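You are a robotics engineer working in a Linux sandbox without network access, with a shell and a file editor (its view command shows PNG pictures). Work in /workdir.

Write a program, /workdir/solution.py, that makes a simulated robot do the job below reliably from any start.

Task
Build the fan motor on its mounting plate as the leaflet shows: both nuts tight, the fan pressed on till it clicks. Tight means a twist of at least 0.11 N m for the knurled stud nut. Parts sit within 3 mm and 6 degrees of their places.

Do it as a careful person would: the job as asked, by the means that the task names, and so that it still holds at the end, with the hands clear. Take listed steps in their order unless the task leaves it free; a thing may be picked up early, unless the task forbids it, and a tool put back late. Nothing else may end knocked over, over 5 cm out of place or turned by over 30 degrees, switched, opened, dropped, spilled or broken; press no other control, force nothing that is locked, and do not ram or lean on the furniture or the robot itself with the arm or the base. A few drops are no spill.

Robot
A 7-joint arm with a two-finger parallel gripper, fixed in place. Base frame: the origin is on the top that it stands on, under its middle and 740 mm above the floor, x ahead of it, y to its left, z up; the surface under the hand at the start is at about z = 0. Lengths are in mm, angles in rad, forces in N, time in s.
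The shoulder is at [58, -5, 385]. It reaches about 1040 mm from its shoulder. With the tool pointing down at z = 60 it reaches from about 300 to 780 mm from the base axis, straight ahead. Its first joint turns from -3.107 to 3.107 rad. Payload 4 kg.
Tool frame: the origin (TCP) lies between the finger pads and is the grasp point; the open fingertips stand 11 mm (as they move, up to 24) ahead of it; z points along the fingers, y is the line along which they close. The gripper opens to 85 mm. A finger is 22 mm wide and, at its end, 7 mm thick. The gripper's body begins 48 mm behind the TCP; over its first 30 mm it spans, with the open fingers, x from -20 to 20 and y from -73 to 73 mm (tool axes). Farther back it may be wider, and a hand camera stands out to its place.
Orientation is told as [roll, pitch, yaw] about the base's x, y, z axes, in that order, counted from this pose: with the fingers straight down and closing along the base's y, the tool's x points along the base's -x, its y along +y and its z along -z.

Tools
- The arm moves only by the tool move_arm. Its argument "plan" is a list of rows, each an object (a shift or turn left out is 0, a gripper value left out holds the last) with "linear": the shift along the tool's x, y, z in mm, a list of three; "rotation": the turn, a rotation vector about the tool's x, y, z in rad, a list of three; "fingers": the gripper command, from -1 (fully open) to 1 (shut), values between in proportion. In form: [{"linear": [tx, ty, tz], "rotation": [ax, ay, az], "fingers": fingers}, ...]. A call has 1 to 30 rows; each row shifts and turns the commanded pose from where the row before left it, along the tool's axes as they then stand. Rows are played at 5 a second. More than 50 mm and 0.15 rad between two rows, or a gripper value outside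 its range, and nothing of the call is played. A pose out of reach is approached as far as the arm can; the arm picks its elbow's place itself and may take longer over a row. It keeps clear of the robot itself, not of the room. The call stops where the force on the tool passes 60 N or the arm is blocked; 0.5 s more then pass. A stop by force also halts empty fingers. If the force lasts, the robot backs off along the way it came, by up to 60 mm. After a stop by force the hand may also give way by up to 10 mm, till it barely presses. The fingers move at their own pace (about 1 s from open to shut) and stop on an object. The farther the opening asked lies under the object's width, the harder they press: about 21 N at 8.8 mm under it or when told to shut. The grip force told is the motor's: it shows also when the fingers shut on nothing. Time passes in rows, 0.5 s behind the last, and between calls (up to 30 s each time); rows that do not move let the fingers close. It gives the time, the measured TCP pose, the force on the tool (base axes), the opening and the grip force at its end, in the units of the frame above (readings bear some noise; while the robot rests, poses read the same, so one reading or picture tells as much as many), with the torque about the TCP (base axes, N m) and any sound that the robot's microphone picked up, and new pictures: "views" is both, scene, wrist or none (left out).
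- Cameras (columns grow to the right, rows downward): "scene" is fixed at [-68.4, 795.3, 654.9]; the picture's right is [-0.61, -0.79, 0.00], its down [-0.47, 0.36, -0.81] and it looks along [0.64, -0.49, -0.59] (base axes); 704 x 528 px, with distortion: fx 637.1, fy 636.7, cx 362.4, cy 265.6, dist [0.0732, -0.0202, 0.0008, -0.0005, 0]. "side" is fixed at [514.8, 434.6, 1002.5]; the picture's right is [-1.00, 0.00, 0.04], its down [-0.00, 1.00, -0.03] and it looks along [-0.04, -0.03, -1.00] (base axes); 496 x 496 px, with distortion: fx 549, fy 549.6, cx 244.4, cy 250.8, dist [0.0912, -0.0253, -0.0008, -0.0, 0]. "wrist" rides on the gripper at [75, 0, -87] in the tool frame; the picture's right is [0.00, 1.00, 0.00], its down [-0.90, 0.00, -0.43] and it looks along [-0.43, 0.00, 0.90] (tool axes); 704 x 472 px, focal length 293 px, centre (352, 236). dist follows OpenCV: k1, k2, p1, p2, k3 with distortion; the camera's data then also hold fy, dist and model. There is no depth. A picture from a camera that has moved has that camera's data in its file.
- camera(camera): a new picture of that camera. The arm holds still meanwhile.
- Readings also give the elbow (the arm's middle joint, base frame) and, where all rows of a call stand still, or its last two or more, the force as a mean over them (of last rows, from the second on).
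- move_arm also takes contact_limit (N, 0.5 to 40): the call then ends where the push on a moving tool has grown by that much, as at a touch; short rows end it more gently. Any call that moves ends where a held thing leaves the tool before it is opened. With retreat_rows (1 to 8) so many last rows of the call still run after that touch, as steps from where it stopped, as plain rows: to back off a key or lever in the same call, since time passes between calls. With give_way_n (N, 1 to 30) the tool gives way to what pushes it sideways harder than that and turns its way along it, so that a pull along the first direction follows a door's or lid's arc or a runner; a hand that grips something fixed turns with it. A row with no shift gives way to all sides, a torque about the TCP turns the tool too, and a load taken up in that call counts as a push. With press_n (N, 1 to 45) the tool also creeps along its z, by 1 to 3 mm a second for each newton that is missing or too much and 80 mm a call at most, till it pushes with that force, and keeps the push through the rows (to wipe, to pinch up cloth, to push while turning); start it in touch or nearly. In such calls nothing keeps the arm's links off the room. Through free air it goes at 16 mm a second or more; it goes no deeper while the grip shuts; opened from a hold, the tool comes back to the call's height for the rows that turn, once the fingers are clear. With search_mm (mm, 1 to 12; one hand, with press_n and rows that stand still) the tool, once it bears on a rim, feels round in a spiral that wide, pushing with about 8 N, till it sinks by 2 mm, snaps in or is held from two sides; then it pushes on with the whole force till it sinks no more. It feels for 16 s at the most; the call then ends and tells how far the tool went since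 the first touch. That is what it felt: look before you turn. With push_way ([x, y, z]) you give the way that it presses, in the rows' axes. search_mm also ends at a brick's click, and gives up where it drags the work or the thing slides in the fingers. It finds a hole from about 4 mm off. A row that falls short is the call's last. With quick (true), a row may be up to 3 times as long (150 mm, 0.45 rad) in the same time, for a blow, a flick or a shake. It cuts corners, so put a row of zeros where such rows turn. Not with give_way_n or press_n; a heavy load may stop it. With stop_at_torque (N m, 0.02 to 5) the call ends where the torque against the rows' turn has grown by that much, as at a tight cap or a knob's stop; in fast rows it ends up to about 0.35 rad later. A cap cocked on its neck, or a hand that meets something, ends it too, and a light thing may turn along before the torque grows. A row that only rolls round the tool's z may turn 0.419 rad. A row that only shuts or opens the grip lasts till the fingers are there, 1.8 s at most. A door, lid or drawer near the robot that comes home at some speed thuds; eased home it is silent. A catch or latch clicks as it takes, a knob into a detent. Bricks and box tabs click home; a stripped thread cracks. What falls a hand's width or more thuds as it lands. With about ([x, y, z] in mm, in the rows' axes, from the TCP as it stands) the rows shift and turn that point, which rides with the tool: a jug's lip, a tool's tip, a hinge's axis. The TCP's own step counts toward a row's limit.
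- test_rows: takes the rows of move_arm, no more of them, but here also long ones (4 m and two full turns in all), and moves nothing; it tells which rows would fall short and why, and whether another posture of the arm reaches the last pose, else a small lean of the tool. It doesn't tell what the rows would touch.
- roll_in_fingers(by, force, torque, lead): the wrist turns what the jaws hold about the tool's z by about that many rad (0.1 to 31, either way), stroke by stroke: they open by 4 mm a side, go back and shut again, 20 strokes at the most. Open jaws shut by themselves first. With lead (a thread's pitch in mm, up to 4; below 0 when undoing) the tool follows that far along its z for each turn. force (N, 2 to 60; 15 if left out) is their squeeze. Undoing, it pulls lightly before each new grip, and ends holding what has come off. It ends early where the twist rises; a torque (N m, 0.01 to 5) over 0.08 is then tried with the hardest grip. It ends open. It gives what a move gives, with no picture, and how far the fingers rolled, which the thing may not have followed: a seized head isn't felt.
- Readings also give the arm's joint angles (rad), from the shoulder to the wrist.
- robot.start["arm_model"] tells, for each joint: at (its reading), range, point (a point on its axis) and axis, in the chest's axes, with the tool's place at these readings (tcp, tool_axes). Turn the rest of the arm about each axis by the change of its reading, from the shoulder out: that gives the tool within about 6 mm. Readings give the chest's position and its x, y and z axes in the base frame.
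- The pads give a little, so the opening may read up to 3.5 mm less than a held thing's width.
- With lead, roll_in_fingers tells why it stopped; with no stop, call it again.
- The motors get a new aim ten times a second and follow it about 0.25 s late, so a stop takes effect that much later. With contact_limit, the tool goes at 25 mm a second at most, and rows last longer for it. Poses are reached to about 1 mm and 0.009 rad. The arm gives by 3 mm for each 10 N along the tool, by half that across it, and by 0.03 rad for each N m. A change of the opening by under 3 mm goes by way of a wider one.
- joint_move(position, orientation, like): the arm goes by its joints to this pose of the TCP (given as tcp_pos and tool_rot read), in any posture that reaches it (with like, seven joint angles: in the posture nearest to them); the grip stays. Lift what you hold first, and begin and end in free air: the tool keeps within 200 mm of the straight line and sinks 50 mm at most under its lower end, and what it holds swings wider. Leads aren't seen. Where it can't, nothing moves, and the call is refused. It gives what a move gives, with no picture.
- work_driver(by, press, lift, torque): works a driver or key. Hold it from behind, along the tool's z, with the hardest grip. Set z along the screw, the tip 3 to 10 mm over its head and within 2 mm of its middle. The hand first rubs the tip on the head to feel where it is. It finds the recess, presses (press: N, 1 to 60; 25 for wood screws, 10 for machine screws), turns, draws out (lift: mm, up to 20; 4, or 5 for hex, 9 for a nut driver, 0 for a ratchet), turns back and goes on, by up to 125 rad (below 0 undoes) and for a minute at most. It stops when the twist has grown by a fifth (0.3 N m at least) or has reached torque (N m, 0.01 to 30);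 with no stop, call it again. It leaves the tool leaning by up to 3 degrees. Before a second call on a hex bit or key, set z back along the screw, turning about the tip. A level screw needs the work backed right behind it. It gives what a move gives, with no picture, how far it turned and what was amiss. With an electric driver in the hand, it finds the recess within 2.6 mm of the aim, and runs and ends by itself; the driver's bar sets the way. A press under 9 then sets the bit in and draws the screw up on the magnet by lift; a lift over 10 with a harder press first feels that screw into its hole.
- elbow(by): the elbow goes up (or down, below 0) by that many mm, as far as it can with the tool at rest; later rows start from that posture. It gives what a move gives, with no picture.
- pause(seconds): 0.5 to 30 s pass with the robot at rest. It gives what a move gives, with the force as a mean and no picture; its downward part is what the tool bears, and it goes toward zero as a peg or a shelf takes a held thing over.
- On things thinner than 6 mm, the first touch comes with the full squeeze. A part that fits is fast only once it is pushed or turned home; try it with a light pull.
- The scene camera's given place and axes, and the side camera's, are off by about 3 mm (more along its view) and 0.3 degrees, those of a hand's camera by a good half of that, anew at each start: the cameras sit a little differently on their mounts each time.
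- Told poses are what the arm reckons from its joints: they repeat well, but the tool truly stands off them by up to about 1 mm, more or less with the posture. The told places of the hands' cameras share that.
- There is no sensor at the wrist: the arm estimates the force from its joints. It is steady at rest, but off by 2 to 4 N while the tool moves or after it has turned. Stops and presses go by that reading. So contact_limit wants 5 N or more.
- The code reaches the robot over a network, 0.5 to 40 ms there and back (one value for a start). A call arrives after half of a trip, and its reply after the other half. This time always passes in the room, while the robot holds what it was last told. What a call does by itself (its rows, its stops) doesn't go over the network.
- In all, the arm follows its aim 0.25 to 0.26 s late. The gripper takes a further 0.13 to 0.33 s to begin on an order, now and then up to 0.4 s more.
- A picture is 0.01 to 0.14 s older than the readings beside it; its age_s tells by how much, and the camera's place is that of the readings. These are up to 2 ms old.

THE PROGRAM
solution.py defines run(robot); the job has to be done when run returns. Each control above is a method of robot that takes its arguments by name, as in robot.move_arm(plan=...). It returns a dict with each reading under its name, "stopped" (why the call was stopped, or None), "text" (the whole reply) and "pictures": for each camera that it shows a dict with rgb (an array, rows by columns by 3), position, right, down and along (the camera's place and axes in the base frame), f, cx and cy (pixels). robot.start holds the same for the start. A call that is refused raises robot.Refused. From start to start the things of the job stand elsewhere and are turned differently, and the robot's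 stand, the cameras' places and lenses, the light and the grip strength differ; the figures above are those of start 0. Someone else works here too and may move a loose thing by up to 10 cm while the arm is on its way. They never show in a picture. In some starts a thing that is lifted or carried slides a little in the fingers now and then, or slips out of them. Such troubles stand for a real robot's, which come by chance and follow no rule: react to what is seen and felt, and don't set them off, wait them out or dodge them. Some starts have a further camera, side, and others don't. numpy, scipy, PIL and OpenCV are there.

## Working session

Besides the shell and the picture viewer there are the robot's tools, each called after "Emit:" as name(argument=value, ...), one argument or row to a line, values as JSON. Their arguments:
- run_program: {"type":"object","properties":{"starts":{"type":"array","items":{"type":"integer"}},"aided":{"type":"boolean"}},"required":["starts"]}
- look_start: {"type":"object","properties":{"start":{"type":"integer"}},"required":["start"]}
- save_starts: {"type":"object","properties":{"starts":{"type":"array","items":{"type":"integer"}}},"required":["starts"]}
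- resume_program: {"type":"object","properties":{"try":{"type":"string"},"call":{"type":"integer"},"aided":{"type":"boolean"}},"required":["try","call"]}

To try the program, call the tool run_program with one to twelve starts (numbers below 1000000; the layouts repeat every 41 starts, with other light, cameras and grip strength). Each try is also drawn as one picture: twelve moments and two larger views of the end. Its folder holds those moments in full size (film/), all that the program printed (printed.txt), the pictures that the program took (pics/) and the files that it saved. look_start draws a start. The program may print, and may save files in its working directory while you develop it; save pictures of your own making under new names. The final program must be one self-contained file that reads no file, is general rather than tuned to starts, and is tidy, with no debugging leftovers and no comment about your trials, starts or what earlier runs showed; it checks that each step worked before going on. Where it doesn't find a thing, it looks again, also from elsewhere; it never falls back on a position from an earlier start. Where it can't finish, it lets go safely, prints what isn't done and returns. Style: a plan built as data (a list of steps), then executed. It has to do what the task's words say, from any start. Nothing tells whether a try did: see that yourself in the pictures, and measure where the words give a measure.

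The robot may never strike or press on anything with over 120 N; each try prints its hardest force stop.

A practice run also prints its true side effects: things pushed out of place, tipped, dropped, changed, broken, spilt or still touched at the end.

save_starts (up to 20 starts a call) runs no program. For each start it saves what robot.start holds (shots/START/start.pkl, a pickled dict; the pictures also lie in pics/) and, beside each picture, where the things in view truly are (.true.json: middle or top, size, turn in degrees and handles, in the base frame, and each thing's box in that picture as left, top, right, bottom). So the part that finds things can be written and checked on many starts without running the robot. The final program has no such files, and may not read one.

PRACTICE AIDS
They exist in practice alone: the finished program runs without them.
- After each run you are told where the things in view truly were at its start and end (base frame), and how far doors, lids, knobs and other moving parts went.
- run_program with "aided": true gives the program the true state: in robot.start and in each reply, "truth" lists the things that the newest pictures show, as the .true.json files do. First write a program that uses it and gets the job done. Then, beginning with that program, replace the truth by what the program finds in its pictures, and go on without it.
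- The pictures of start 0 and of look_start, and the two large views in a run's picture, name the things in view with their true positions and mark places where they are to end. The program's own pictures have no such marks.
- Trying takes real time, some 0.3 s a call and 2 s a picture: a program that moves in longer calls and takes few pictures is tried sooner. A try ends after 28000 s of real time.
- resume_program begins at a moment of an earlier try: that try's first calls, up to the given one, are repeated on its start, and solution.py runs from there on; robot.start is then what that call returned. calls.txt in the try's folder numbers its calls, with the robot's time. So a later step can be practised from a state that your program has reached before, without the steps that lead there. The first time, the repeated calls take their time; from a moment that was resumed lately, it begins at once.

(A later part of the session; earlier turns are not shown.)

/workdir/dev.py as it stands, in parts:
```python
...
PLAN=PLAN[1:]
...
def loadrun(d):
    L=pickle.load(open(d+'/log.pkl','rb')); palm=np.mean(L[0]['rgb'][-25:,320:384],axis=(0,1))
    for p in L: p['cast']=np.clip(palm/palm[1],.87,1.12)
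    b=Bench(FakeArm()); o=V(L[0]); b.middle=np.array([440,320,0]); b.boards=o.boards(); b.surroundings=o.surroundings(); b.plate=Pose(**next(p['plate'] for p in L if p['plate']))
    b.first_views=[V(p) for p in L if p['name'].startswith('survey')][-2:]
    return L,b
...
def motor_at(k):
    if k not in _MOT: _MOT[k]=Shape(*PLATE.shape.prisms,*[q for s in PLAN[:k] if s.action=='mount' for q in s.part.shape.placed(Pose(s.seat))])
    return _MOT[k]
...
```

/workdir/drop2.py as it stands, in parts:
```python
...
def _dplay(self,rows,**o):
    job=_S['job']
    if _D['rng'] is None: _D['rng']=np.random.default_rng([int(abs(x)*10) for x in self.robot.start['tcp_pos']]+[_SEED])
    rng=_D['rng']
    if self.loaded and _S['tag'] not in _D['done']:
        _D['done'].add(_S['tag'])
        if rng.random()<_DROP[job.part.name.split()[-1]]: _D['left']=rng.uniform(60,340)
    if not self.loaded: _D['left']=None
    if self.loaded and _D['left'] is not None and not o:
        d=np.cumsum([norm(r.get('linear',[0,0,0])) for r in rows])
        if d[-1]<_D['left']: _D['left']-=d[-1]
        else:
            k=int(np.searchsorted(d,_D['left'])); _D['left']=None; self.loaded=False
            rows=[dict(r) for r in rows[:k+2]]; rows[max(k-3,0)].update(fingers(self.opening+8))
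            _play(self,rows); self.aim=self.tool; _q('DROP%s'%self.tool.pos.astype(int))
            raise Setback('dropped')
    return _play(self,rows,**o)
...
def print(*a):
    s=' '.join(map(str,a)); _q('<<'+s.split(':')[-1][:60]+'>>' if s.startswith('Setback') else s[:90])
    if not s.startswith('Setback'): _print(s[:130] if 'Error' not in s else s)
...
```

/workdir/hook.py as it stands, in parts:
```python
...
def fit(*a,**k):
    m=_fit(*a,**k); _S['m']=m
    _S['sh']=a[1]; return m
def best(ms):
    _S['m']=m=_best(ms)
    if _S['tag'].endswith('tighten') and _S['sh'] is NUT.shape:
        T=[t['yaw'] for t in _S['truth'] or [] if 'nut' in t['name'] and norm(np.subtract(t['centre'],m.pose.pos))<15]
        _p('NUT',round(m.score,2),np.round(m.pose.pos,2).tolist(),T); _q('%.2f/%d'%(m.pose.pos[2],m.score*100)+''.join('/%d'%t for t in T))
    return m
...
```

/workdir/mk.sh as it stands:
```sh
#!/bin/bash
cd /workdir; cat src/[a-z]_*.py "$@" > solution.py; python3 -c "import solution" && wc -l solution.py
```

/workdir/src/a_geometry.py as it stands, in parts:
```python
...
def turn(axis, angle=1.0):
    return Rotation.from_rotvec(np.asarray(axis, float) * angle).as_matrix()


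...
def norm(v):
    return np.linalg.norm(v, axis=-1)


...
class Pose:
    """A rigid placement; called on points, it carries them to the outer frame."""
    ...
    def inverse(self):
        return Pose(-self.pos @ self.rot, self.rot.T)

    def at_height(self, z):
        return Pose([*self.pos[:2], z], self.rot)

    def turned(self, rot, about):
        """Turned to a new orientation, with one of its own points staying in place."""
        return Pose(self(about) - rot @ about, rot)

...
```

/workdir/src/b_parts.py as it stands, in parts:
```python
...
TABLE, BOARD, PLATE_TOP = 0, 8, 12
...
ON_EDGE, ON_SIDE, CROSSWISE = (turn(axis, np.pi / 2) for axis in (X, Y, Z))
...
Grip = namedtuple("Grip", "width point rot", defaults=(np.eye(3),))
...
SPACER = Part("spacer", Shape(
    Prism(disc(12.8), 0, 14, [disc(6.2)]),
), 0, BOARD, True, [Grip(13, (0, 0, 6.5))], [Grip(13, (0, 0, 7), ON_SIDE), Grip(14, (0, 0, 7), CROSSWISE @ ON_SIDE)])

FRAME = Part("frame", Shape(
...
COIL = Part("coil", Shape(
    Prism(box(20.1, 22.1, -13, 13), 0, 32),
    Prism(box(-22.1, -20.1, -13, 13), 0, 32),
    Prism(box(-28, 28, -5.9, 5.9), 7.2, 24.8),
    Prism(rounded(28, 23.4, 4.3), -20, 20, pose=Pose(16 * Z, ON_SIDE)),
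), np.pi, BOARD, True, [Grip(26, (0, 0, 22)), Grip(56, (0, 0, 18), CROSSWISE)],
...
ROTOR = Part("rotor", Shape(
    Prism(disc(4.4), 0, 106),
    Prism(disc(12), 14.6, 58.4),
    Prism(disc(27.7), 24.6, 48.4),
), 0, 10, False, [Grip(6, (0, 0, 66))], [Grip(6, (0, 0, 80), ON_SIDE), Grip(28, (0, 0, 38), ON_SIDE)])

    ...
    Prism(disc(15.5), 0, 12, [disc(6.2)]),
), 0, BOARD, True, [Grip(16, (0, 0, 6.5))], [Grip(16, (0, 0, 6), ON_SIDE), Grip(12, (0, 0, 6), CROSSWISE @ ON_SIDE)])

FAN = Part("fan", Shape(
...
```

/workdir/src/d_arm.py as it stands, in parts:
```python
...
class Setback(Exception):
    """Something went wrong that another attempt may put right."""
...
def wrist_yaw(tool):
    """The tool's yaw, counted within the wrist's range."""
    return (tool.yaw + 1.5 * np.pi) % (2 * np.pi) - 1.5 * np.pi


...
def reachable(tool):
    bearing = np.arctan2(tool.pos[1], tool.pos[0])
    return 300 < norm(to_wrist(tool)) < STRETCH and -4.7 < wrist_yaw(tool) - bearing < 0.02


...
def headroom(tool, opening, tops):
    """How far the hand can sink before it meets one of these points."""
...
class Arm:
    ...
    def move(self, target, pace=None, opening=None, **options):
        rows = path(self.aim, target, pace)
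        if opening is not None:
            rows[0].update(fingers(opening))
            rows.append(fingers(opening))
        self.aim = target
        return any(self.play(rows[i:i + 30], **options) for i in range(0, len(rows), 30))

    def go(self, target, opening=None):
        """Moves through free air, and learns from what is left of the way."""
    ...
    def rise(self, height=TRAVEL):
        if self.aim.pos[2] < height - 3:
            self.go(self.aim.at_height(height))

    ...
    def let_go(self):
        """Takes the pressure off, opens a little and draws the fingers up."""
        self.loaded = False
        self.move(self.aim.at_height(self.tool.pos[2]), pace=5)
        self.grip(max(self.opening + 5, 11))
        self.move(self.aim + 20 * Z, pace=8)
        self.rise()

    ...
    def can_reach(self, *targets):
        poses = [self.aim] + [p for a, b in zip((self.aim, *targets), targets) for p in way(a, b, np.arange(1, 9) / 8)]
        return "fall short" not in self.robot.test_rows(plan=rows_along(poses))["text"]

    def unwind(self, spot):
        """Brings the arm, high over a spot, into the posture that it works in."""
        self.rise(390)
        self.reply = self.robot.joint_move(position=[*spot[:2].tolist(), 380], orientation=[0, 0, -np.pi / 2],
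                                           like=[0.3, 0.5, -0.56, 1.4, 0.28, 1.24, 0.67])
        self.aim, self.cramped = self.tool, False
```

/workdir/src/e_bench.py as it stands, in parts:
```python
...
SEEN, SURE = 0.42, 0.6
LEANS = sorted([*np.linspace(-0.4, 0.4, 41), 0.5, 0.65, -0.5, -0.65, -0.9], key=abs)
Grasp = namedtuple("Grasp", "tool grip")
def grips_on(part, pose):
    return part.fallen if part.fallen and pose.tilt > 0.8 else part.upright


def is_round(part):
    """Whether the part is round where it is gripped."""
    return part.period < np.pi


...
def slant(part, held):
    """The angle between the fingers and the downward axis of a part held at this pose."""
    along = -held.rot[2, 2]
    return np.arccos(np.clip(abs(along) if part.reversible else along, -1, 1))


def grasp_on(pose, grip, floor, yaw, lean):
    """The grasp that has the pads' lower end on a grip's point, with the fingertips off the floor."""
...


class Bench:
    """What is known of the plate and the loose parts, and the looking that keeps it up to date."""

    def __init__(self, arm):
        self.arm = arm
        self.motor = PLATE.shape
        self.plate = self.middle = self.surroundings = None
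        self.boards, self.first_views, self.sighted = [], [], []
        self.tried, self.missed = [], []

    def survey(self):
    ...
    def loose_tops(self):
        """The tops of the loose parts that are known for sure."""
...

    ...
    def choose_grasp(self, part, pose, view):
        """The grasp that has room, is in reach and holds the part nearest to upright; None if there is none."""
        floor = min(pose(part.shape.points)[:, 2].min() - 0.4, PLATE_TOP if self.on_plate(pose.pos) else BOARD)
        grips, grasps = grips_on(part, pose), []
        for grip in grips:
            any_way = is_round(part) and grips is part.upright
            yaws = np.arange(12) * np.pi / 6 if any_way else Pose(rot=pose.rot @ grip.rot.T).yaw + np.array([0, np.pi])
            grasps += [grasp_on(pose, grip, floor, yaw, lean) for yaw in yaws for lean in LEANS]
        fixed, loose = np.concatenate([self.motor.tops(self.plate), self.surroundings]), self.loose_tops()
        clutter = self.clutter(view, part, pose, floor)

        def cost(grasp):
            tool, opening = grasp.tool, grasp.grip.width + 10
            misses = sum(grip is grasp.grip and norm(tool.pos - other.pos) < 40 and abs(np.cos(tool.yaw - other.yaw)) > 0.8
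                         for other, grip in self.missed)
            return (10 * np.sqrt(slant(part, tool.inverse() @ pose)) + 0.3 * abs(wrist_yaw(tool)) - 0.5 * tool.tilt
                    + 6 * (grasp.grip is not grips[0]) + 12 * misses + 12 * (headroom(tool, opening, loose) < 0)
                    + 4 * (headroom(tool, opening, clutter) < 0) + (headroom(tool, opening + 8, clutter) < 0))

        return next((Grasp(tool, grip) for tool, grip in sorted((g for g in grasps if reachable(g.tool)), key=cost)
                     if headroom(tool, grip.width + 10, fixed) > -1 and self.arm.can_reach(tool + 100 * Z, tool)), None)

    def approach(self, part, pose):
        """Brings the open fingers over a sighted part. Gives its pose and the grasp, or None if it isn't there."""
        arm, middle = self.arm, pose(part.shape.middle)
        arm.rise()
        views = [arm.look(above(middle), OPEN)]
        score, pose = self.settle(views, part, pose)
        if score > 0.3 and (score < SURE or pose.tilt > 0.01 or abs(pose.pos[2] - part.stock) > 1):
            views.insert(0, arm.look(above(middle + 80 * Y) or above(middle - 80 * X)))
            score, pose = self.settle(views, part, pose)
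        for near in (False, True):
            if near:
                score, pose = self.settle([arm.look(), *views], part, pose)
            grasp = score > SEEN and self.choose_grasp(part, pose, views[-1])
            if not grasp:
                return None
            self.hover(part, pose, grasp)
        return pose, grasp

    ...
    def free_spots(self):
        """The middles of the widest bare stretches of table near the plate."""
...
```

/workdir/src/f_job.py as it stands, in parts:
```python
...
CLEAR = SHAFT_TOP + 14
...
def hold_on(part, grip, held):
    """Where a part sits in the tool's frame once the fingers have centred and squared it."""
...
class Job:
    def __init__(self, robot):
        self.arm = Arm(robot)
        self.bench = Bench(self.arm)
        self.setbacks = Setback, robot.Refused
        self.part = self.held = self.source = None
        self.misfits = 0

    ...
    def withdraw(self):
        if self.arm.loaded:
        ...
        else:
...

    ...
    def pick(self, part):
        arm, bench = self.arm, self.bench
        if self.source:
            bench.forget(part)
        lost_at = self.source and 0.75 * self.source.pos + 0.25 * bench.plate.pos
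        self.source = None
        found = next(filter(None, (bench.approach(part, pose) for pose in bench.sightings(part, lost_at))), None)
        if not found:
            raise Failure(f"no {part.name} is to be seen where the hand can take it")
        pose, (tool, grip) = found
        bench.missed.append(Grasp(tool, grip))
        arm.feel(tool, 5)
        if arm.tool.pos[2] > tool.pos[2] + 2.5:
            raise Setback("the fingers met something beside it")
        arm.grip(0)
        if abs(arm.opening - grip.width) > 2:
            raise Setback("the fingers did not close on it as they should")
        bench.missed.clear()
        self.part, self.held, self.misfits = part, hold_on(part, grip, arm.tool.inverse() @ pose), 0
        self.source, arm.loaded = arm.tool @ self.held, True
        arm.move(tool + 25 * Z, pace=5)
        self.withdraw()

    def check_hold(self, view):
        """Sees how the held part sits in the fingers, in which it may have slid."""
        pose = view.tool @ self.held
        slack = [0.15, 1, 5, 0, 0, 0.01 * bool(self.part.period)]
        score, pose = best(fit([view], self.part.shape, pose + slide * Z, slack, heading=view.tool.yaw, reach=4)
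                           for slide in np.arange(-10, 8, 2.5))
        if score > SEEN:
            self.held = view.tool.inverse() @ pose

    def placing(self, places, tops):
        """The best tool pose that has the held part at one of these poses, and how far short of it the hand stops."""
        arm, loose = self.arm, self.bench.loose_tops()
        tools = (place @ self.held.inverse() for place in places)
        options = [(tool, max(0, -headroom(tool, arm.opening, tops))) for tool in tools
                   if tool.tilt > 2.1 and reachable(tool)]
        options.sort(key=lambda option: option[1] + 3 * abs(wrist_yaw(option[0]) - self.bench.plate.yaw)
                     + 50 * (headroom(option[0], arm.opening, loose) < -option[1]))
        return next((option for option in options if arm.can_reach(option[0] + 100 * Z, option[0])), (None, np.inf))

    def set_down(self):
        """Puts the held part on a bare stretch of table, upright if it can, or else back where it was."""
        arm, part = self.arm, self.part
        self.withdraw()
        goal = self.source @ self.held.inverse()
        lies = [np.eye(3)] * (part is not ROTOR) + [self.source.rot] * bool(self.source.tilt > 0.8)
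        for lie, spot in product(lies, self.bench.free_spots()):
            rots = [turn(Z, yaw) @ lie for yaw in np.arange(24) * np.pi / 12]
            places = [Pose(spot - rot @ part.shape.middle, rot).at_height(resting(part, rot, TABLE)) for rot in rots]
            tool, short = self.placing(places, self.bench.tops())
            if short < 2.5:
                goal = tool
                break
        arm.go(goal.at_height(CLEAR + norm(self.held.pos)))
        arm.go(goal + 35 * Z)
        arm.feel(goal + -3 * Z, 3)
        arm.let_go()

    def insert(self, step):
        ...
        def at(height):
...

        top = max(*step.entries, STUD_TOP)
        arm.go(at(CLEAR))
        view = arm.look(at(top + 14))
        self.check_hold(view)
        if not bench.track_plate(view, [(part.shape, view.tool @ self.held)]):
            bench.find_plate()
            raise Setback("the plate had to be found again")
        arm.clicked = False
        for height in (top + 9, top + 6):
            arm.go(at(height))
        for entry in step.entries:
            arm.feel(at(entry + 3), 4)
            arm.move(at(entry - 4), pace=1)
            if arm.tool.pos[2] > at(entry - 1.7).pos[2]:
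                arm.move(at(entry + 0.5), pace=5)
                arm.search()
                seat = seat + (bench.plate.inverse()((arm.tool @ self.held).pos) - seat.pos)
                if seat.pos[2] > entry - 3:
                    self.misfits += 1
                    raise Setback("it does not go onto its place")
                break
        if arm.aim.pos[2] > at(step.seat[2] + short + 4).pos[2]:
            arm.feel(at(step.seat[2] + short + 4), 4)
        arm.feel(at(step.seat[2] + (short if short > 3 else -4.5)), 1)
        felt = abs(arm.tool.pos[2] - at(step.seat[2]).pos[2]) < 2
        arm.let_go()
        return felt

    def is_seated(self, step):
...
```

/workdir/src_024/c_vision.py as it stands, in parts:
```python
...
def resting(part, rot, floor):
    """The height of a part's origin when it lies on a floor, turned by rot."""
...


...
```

```bash
cd /workdir && rm -rf src_026 && cp -r src src_026 && python3 - <<'E'
def sub(p,a,b):
    s=open(p).read(); assert s.count(a)==1,(p,a); open(p,'w').write(s.replace(a,b))
sub('src/d_arm.py','''        self.rise(390)
        self.reply''','''        for _ in range(20):
            if self.aim.pos[2] < 380:
                self.move(self.aim.at_height(390))
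        self.reply''')
sub('src/b_parts.py','''), 0, BOARD, True, [Grip(13, (0, 0, 6.5))], [Grip(13, (0, 0, 7), ON_SIDE), Grip(14, (0, 0, 7), CROSSWISE @ ON_SIDE)])''',
'''), 0, BOARD, True, [Grip(13, (0, 0, 6.5))],
    [Grip(13, (0, 0, 7), ON_SIDE), *(Grip(14, (0, y, 7), CROSSWISE @ ON_SIDE) for y in (0, -7, 7))])''')
sub('src/b_parts.py','''), 0, BOARD, True, [Grip(16, (0, 0, 6.5))], [Grip(16, (0, 0, 6), ON_SIDE), Grip(12, (0, 0, 6), CROSSWISE @ ON_SIDE)])''',
'''), 0, BOARD, True, [Grip(16, (0, 0, 6.5))],
    [Grip(16, (0, 0, 6), ON_SIDE), *(Grip(12, (0, y, 6), CROSSWISE @ ON_SIDE) for y in (0, -6, 6))])''')
sub('src/b_parts.py','Grip(28, (0, 0, 38), ON_SIDE)','Grip(30, (0, 0, 38), ON_SIDE)')

sub('src/e_bench.py','''

class Bench:''','''

def grasps_on(part, pose, floor):
    """All grasps on a part that are within reach."""
    grips = grips_on(part, pose)
    yaws = np.arange(0, 6.28, np.pi / 6 if is_round(part) and grips is part.upright else np.pi)
    grasps = (grasp_on(pose, grip, floor, yaw + (len(yaws) == 2) * Pose(rot=pose.rot @ grip.rot.T).yaw, lean)
              for grip, yaw, lean in product(grips, yaws, LEANS))
    return [grasp for grasp in grasps if reachable(grasp.tool)]


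class Bench:''')
s=open('src/e_bench.py').read()
a=s.index("        grips, grasps = grips_on(part, pose), []"); b=s.index("    def approach(")
s=s[:a]+'''        fixed, loose = np.concatenate([self.motor.tops(self.plate), self.surroundings]), self.loose_tops()
        clutter = self.clutter(view, part, pose, floor)

        def cost(grasp):
            tool, opening = grasp.tool, grasp.grip.width + 10
            rank = [grip is grasp.grip for grip in grips_on(part, pose)].index(True)
            misses = sum(norm(tool.pos - other.pos) < 40 and abs(np.cos(tool.yaw - other.yaw)) > 0.8
                         for other, grip in self.missed if grip is grasp.grip)
            return (10 * np.sqrt(slant(part, tool.inverse() @ pose)) + 0.3 * abs(wrist_yaw(tool)) - 0.5 * tool.tilt
                    + 6 * np.sqrt(rank) + 12 * misses + 12 * (headroom(tool, opening, loose) < 0)
                    + 4 * (headroom(tool, opening, clutter) < 0) + (headroom(tool, opening + 8, clutter) < 0))

        for tool, grip in sorted(grasps_on(part, pose, floor), key=cost):
            if headroom(tool, grip.width + 10, fixed) > -1 and self.arm.can_reach(tool + 100 * Z, tool):
                return Grasp(tool, grip)
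        return None

    def can_raise(self, part, pose):
        """Whether the hand can lean far enough over a part that lies on the table to stand it up afterwards."""
        grip, tops = part.fallen[0], self.tops()
        yaw = Pose(rot=pose.rot @ grip.rot.T).yaw
        tools = (grasp_on(pose, grip, TABLE, yaw + half, LEANS[-1]).tool for half in (0, np.pi))
        return any(slant(part, tool.inverse() @ pose) < 0.9 and reachable(tool) and reachable(tool + 100 * Z)
                   and headroom(tool, grip.width + 10, tops) > -1 for tool in tools)

'''+s[b:]
open('src/e_bench.py','w').write(s)

sub('src/f_job.py','self.part = self.held = self.source = None','self.part = self.grip = self.held = self.source = None')
sub('src/f_job.py','''        self.part, self.held, self.misfits = part, hold_on(part, grip, arm.tool.inverse() @ pose), 0
''','''        self.part, self.grip, self.misfits = part, grip, 0
        self.held = hold_on(part, grip, arm.tool.inverse() @ pose)
''')
s=open('src/f_job.py').read()
a=s.index("    def check_hold"); b=s.index("    def placing")
s=s[:a]+'''    def check_hold(self, view):
        """Sees how the held part sits in the fingers: it may have slid, and a rotor taken up lying may have swung."""
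        part, pose = self.part, view.tool @ self.held
        swings = np.arange(-0.6, 0.6, 0.04) if self.grip is ROTOR.fallen[0] else [0]
        starts = (pose.turned(turn(view.tool.rot[:, 1], swing) @ pose.rot, self.grip.point) + slide * Z
                  for swing, slide in product(swings, np.arange(-20 if part is ROTOR else -10, 8, 2.5)))
        slack = [1.5 if len(swings) > 1 else 0.15, 1, 5, 0, 0, 0.01 * bool(part.period)]
        score, pose = best(fit([view], part.shape, start, slack, heading=view.tool.yaw, reach=4) for start in starts)
        if score > SEEN:
            self.held = view.tool.inverse() @ pose

'''+s[b:]
a=s.index("    def set_down"); b=s.index("        arm.go(goal.at_height(CLEAR")
s=s[:a]+'''    def set_down(self):
        """Puts the held part on a bare stretch of table, upright or ready to be stood up, or else where it was."""
        arm, bench, part = self.arm, self.bench, self.part
        self.withdraw()
        goal = self.source @ self.held.inverse()
        lies = [np.eye(3)] * (part is not ROTOR) + [self.source.rot] * bool(self.source.tilt > 0.8)
        for lie, spot in product(lies, bench.free_spots()):
            rots = [turn(Z, yaw) @ lie for yaw in np.arange(24) * np.pi / 12]
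            places = [Pose(spot - rot @ part.shape.middle, rot).at_height(resting(part, rot, TABLE)) for rot in rots]
            tool, short = self.placing([p for p in places if p.tilt < 0.8 or bench.can_raise(part, p)], bench.tops())
            if short < 2.5:
                goal = tool
                break
'''+s[b:]
s=s.replace('''        arm.clicked = False
''','''        arm.clicked = False
        self.descents += 1
''').replace('''                    self.misfits += 1
''','').replace('misfits','descents')
s=s.replace('''        felt = abs(arm.tool.pos[2] - at(step.seat[2]).pos[2]) < 2
        arm.let_go()
        return felt
''','''        gap = arm.tool.pos[2] - at(step.seat[2]).pos[2]
        if gap > short + 7:
            raise Setback("it stuck on its way down")
        arm.let_go()
        return abs(gap) < 2
''')
open('src/f_job.py','w').write(s)
E
grep -h -A14 "pic 13fan_mount" runs/026_start{59,66}/trace.txt | grep "contact_limit" | cut -c1-100; grep -h fan runs/026*/sum.txt | sed 's/([^)]*)//g' | cut -c1-100 | head -8; grep -h "F0" runs/02[1456]*/sum.txt | sed 's/([^)]*)//g; s/P0[^ ]* [^ ]*//g' | cut -c1-120
```

```text
676 1059.8 5 {'contact_limit': 10} [181.2, 291.5, 47.4] [-0.002, 0.002, 0.003] e [ 0.1 -0.4  0. ] F 
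686 1071.3 1 {'contact_limit': 10} [440.8, 302.6, 167.6] [0.002, 0.006, -0.438] e [-0.2  0.1  0.3] F
688 1074.0 1 {'contact_limit': 10} [440.6, 302.5, 156.5] [0.005, 0.005, -0.436] e [-0.4 -0.   0.2] F
689 1076.8 9 {'contact_limit': 10} [441.0, 303.0, 153.2] [0.004, 0.005, -0.438] e [-0.   0.5  5.4] F
690 1078.6 6 {'contact_limit': 10} [441.1, 303.4, 153.2] [-0.002, 0.0, -0.445] e [0.1 0.9 5.4] F [-1
679 1036.8 5 {'contact_limit': 10} [192.9, 305.5, 47.5] [0.003, 0.001, 0.005] e [-0.1 -0.1  0.1] F [
689 1047.8 1 {'contact_limit': 10} [440.2, 303.7, 168.0] [0.0, 0.003, 0.124] e [-0.8  0.2  0.2] F [-
691 1050.4 1 {'contact_limit': 10} [441.0, 304.0, 157.1] [0.0, 0.003, 0.124] e [-0.   0.5  0.3] F [0
692 1052.7 9 {'contact_limit': 10} [441.1, 303.9, 153.5] [0.003, 0.002, 0.124] e [0.1 0.4 5.2] F [-0
1042 13fan A0.75 H0.71s-0.9 P0.83(0.3 -0.9 F1 
1082 14fan_press
1007 13fan A0.79 H0.71s-0.6 P0.81(1.0 1.0 F1 
1047 14fan_press
1024 13fan A0.70 H0.71s-1.2 P0.84(-0.1 -0.7 F1 
1064 14fan_press
1038 13fan A0.82 H0.77s-0.5 P0.75(0.0 0.7 F1 
1075 14fan_press
248 4coil A0.68 H0.62s-1.0  F0   S0.71 0.7
247 4coil A0.59 H0.73s-0.9  F0   S0.77 0.1
278 4coil A0.53 H0.77s-1.1  F0   S0.84 0.6
504 9nut A0.86T4 H0.55s-0.5  F0   S0.86 0.0
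1126 13fan H0.78s-0.0  F0   S0.80 1.0
245 4coil A0.67 H0.72s-0.6  F0   S0.65 -0.1
39 0bracket A0.67 H0.63s-2.9  SEARCH F0   S0.84 0.9
234 4coil A0.68 H0.74s-1.0  F0   S0.64 0.2
210 2spacer A0.50 H0.61s-1.7  F0   S0.73 -0.3
321 4coil A0.71 H0.59s-2.4  F0   S0.68 0.5
87 0bracket A0.80 short11.5 H0.69s-1.1  F0   S0.88 0.7
86 0bracket A0.74 short12.3 H0.75s-0.8  F0   S0.90 0.8
69 0bracket A0.81T89 short16.7 H0.67s-0.2  F0   S0.90 0.4
380 4coil A0.72 H0.70s-0.6  SEARCH F0   S0.34 0.3 << it does not sit on its place.>>
72 0bracket A0.75 short12.3 H0.80s-0.5  F0   S0.90 0.8
487 7spacer A0.51T89 short3.6 H0.49s0.0  F0   S0.83 -0.2
223 3frame A0.72 H0.70s-0.9  F0   S0.91 0.3
235 4coil A0.60 H0.75s-1.0  F0   S0.80 0.5
297 5rotor A0.43T89 H0.54s0.3  SEARCH F0   S0.31 0.0 << it does not sit on its place.>>
209 4coil A0.71 H0.64s-0.7  F0   S0.77 0.8
211 4coil A0.67 H0.76s-0.6  F0   S0.71 0.4
208 4coil A0.68 H0.77s-1.1  F0   S0.61 -0.1
300 5rotor H0.54s9.9  F0   S0.89 0.1
225 4coil A0.67 H0.75s-1.0  F0   S0.78 0.0
1046 13fan A0.74 H0.36s0.0  F0   S0.75 0.2
```

```bash
cd /workdir && python3 - <<'E'
def sub(p,a,b):
    s=open(p).read(); assert s.count(a)==1,(p,a); open(p,'w').write(s.replace(a,b))
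sub('src/e_bench.py','yaw + (len(yaws) == 2) * Pose(','yaw + Pose(')
E
cat > drop3.py <<'E'

_SEED=3
_DROP=dict(bracket=0,spacer=.3,frame=0,coil=.35,rotor=1,nut=0,fan=0)
del PLAN[7:]
E
sed -i 's/rng.uniform(60,340)/rng.uniform(40,340)/' drop2.py; ./mk.sh hook.py drop2.py drop3.py; cat > t35.py <<'E'
from dev import *
L,b=loadrun('runs/025_start47'); b.motor=motor_at(5); t0=time.time()
for part in (ROTOR,COIL,SPACER):
    rots=[turn(Z,yaw)@part.fallen[0].rot for yaw in np.arange(24)*np.pi/12]; spot=np.array([440,458,0.])
    print(''.join('01'[b.can_raise(part,Pose(spot-rot@part.shape.middle,rot).at_height(resting(part,rot,TABLE)))] for rot in rots),time.time()-t0)
E
python3 t35.py
```

```text
1344 solution.py
000000000011110000000000 1.841398000717163
110000000011110000000011 4.092945575714111
110000000011110000000011 6.340296268463135
```

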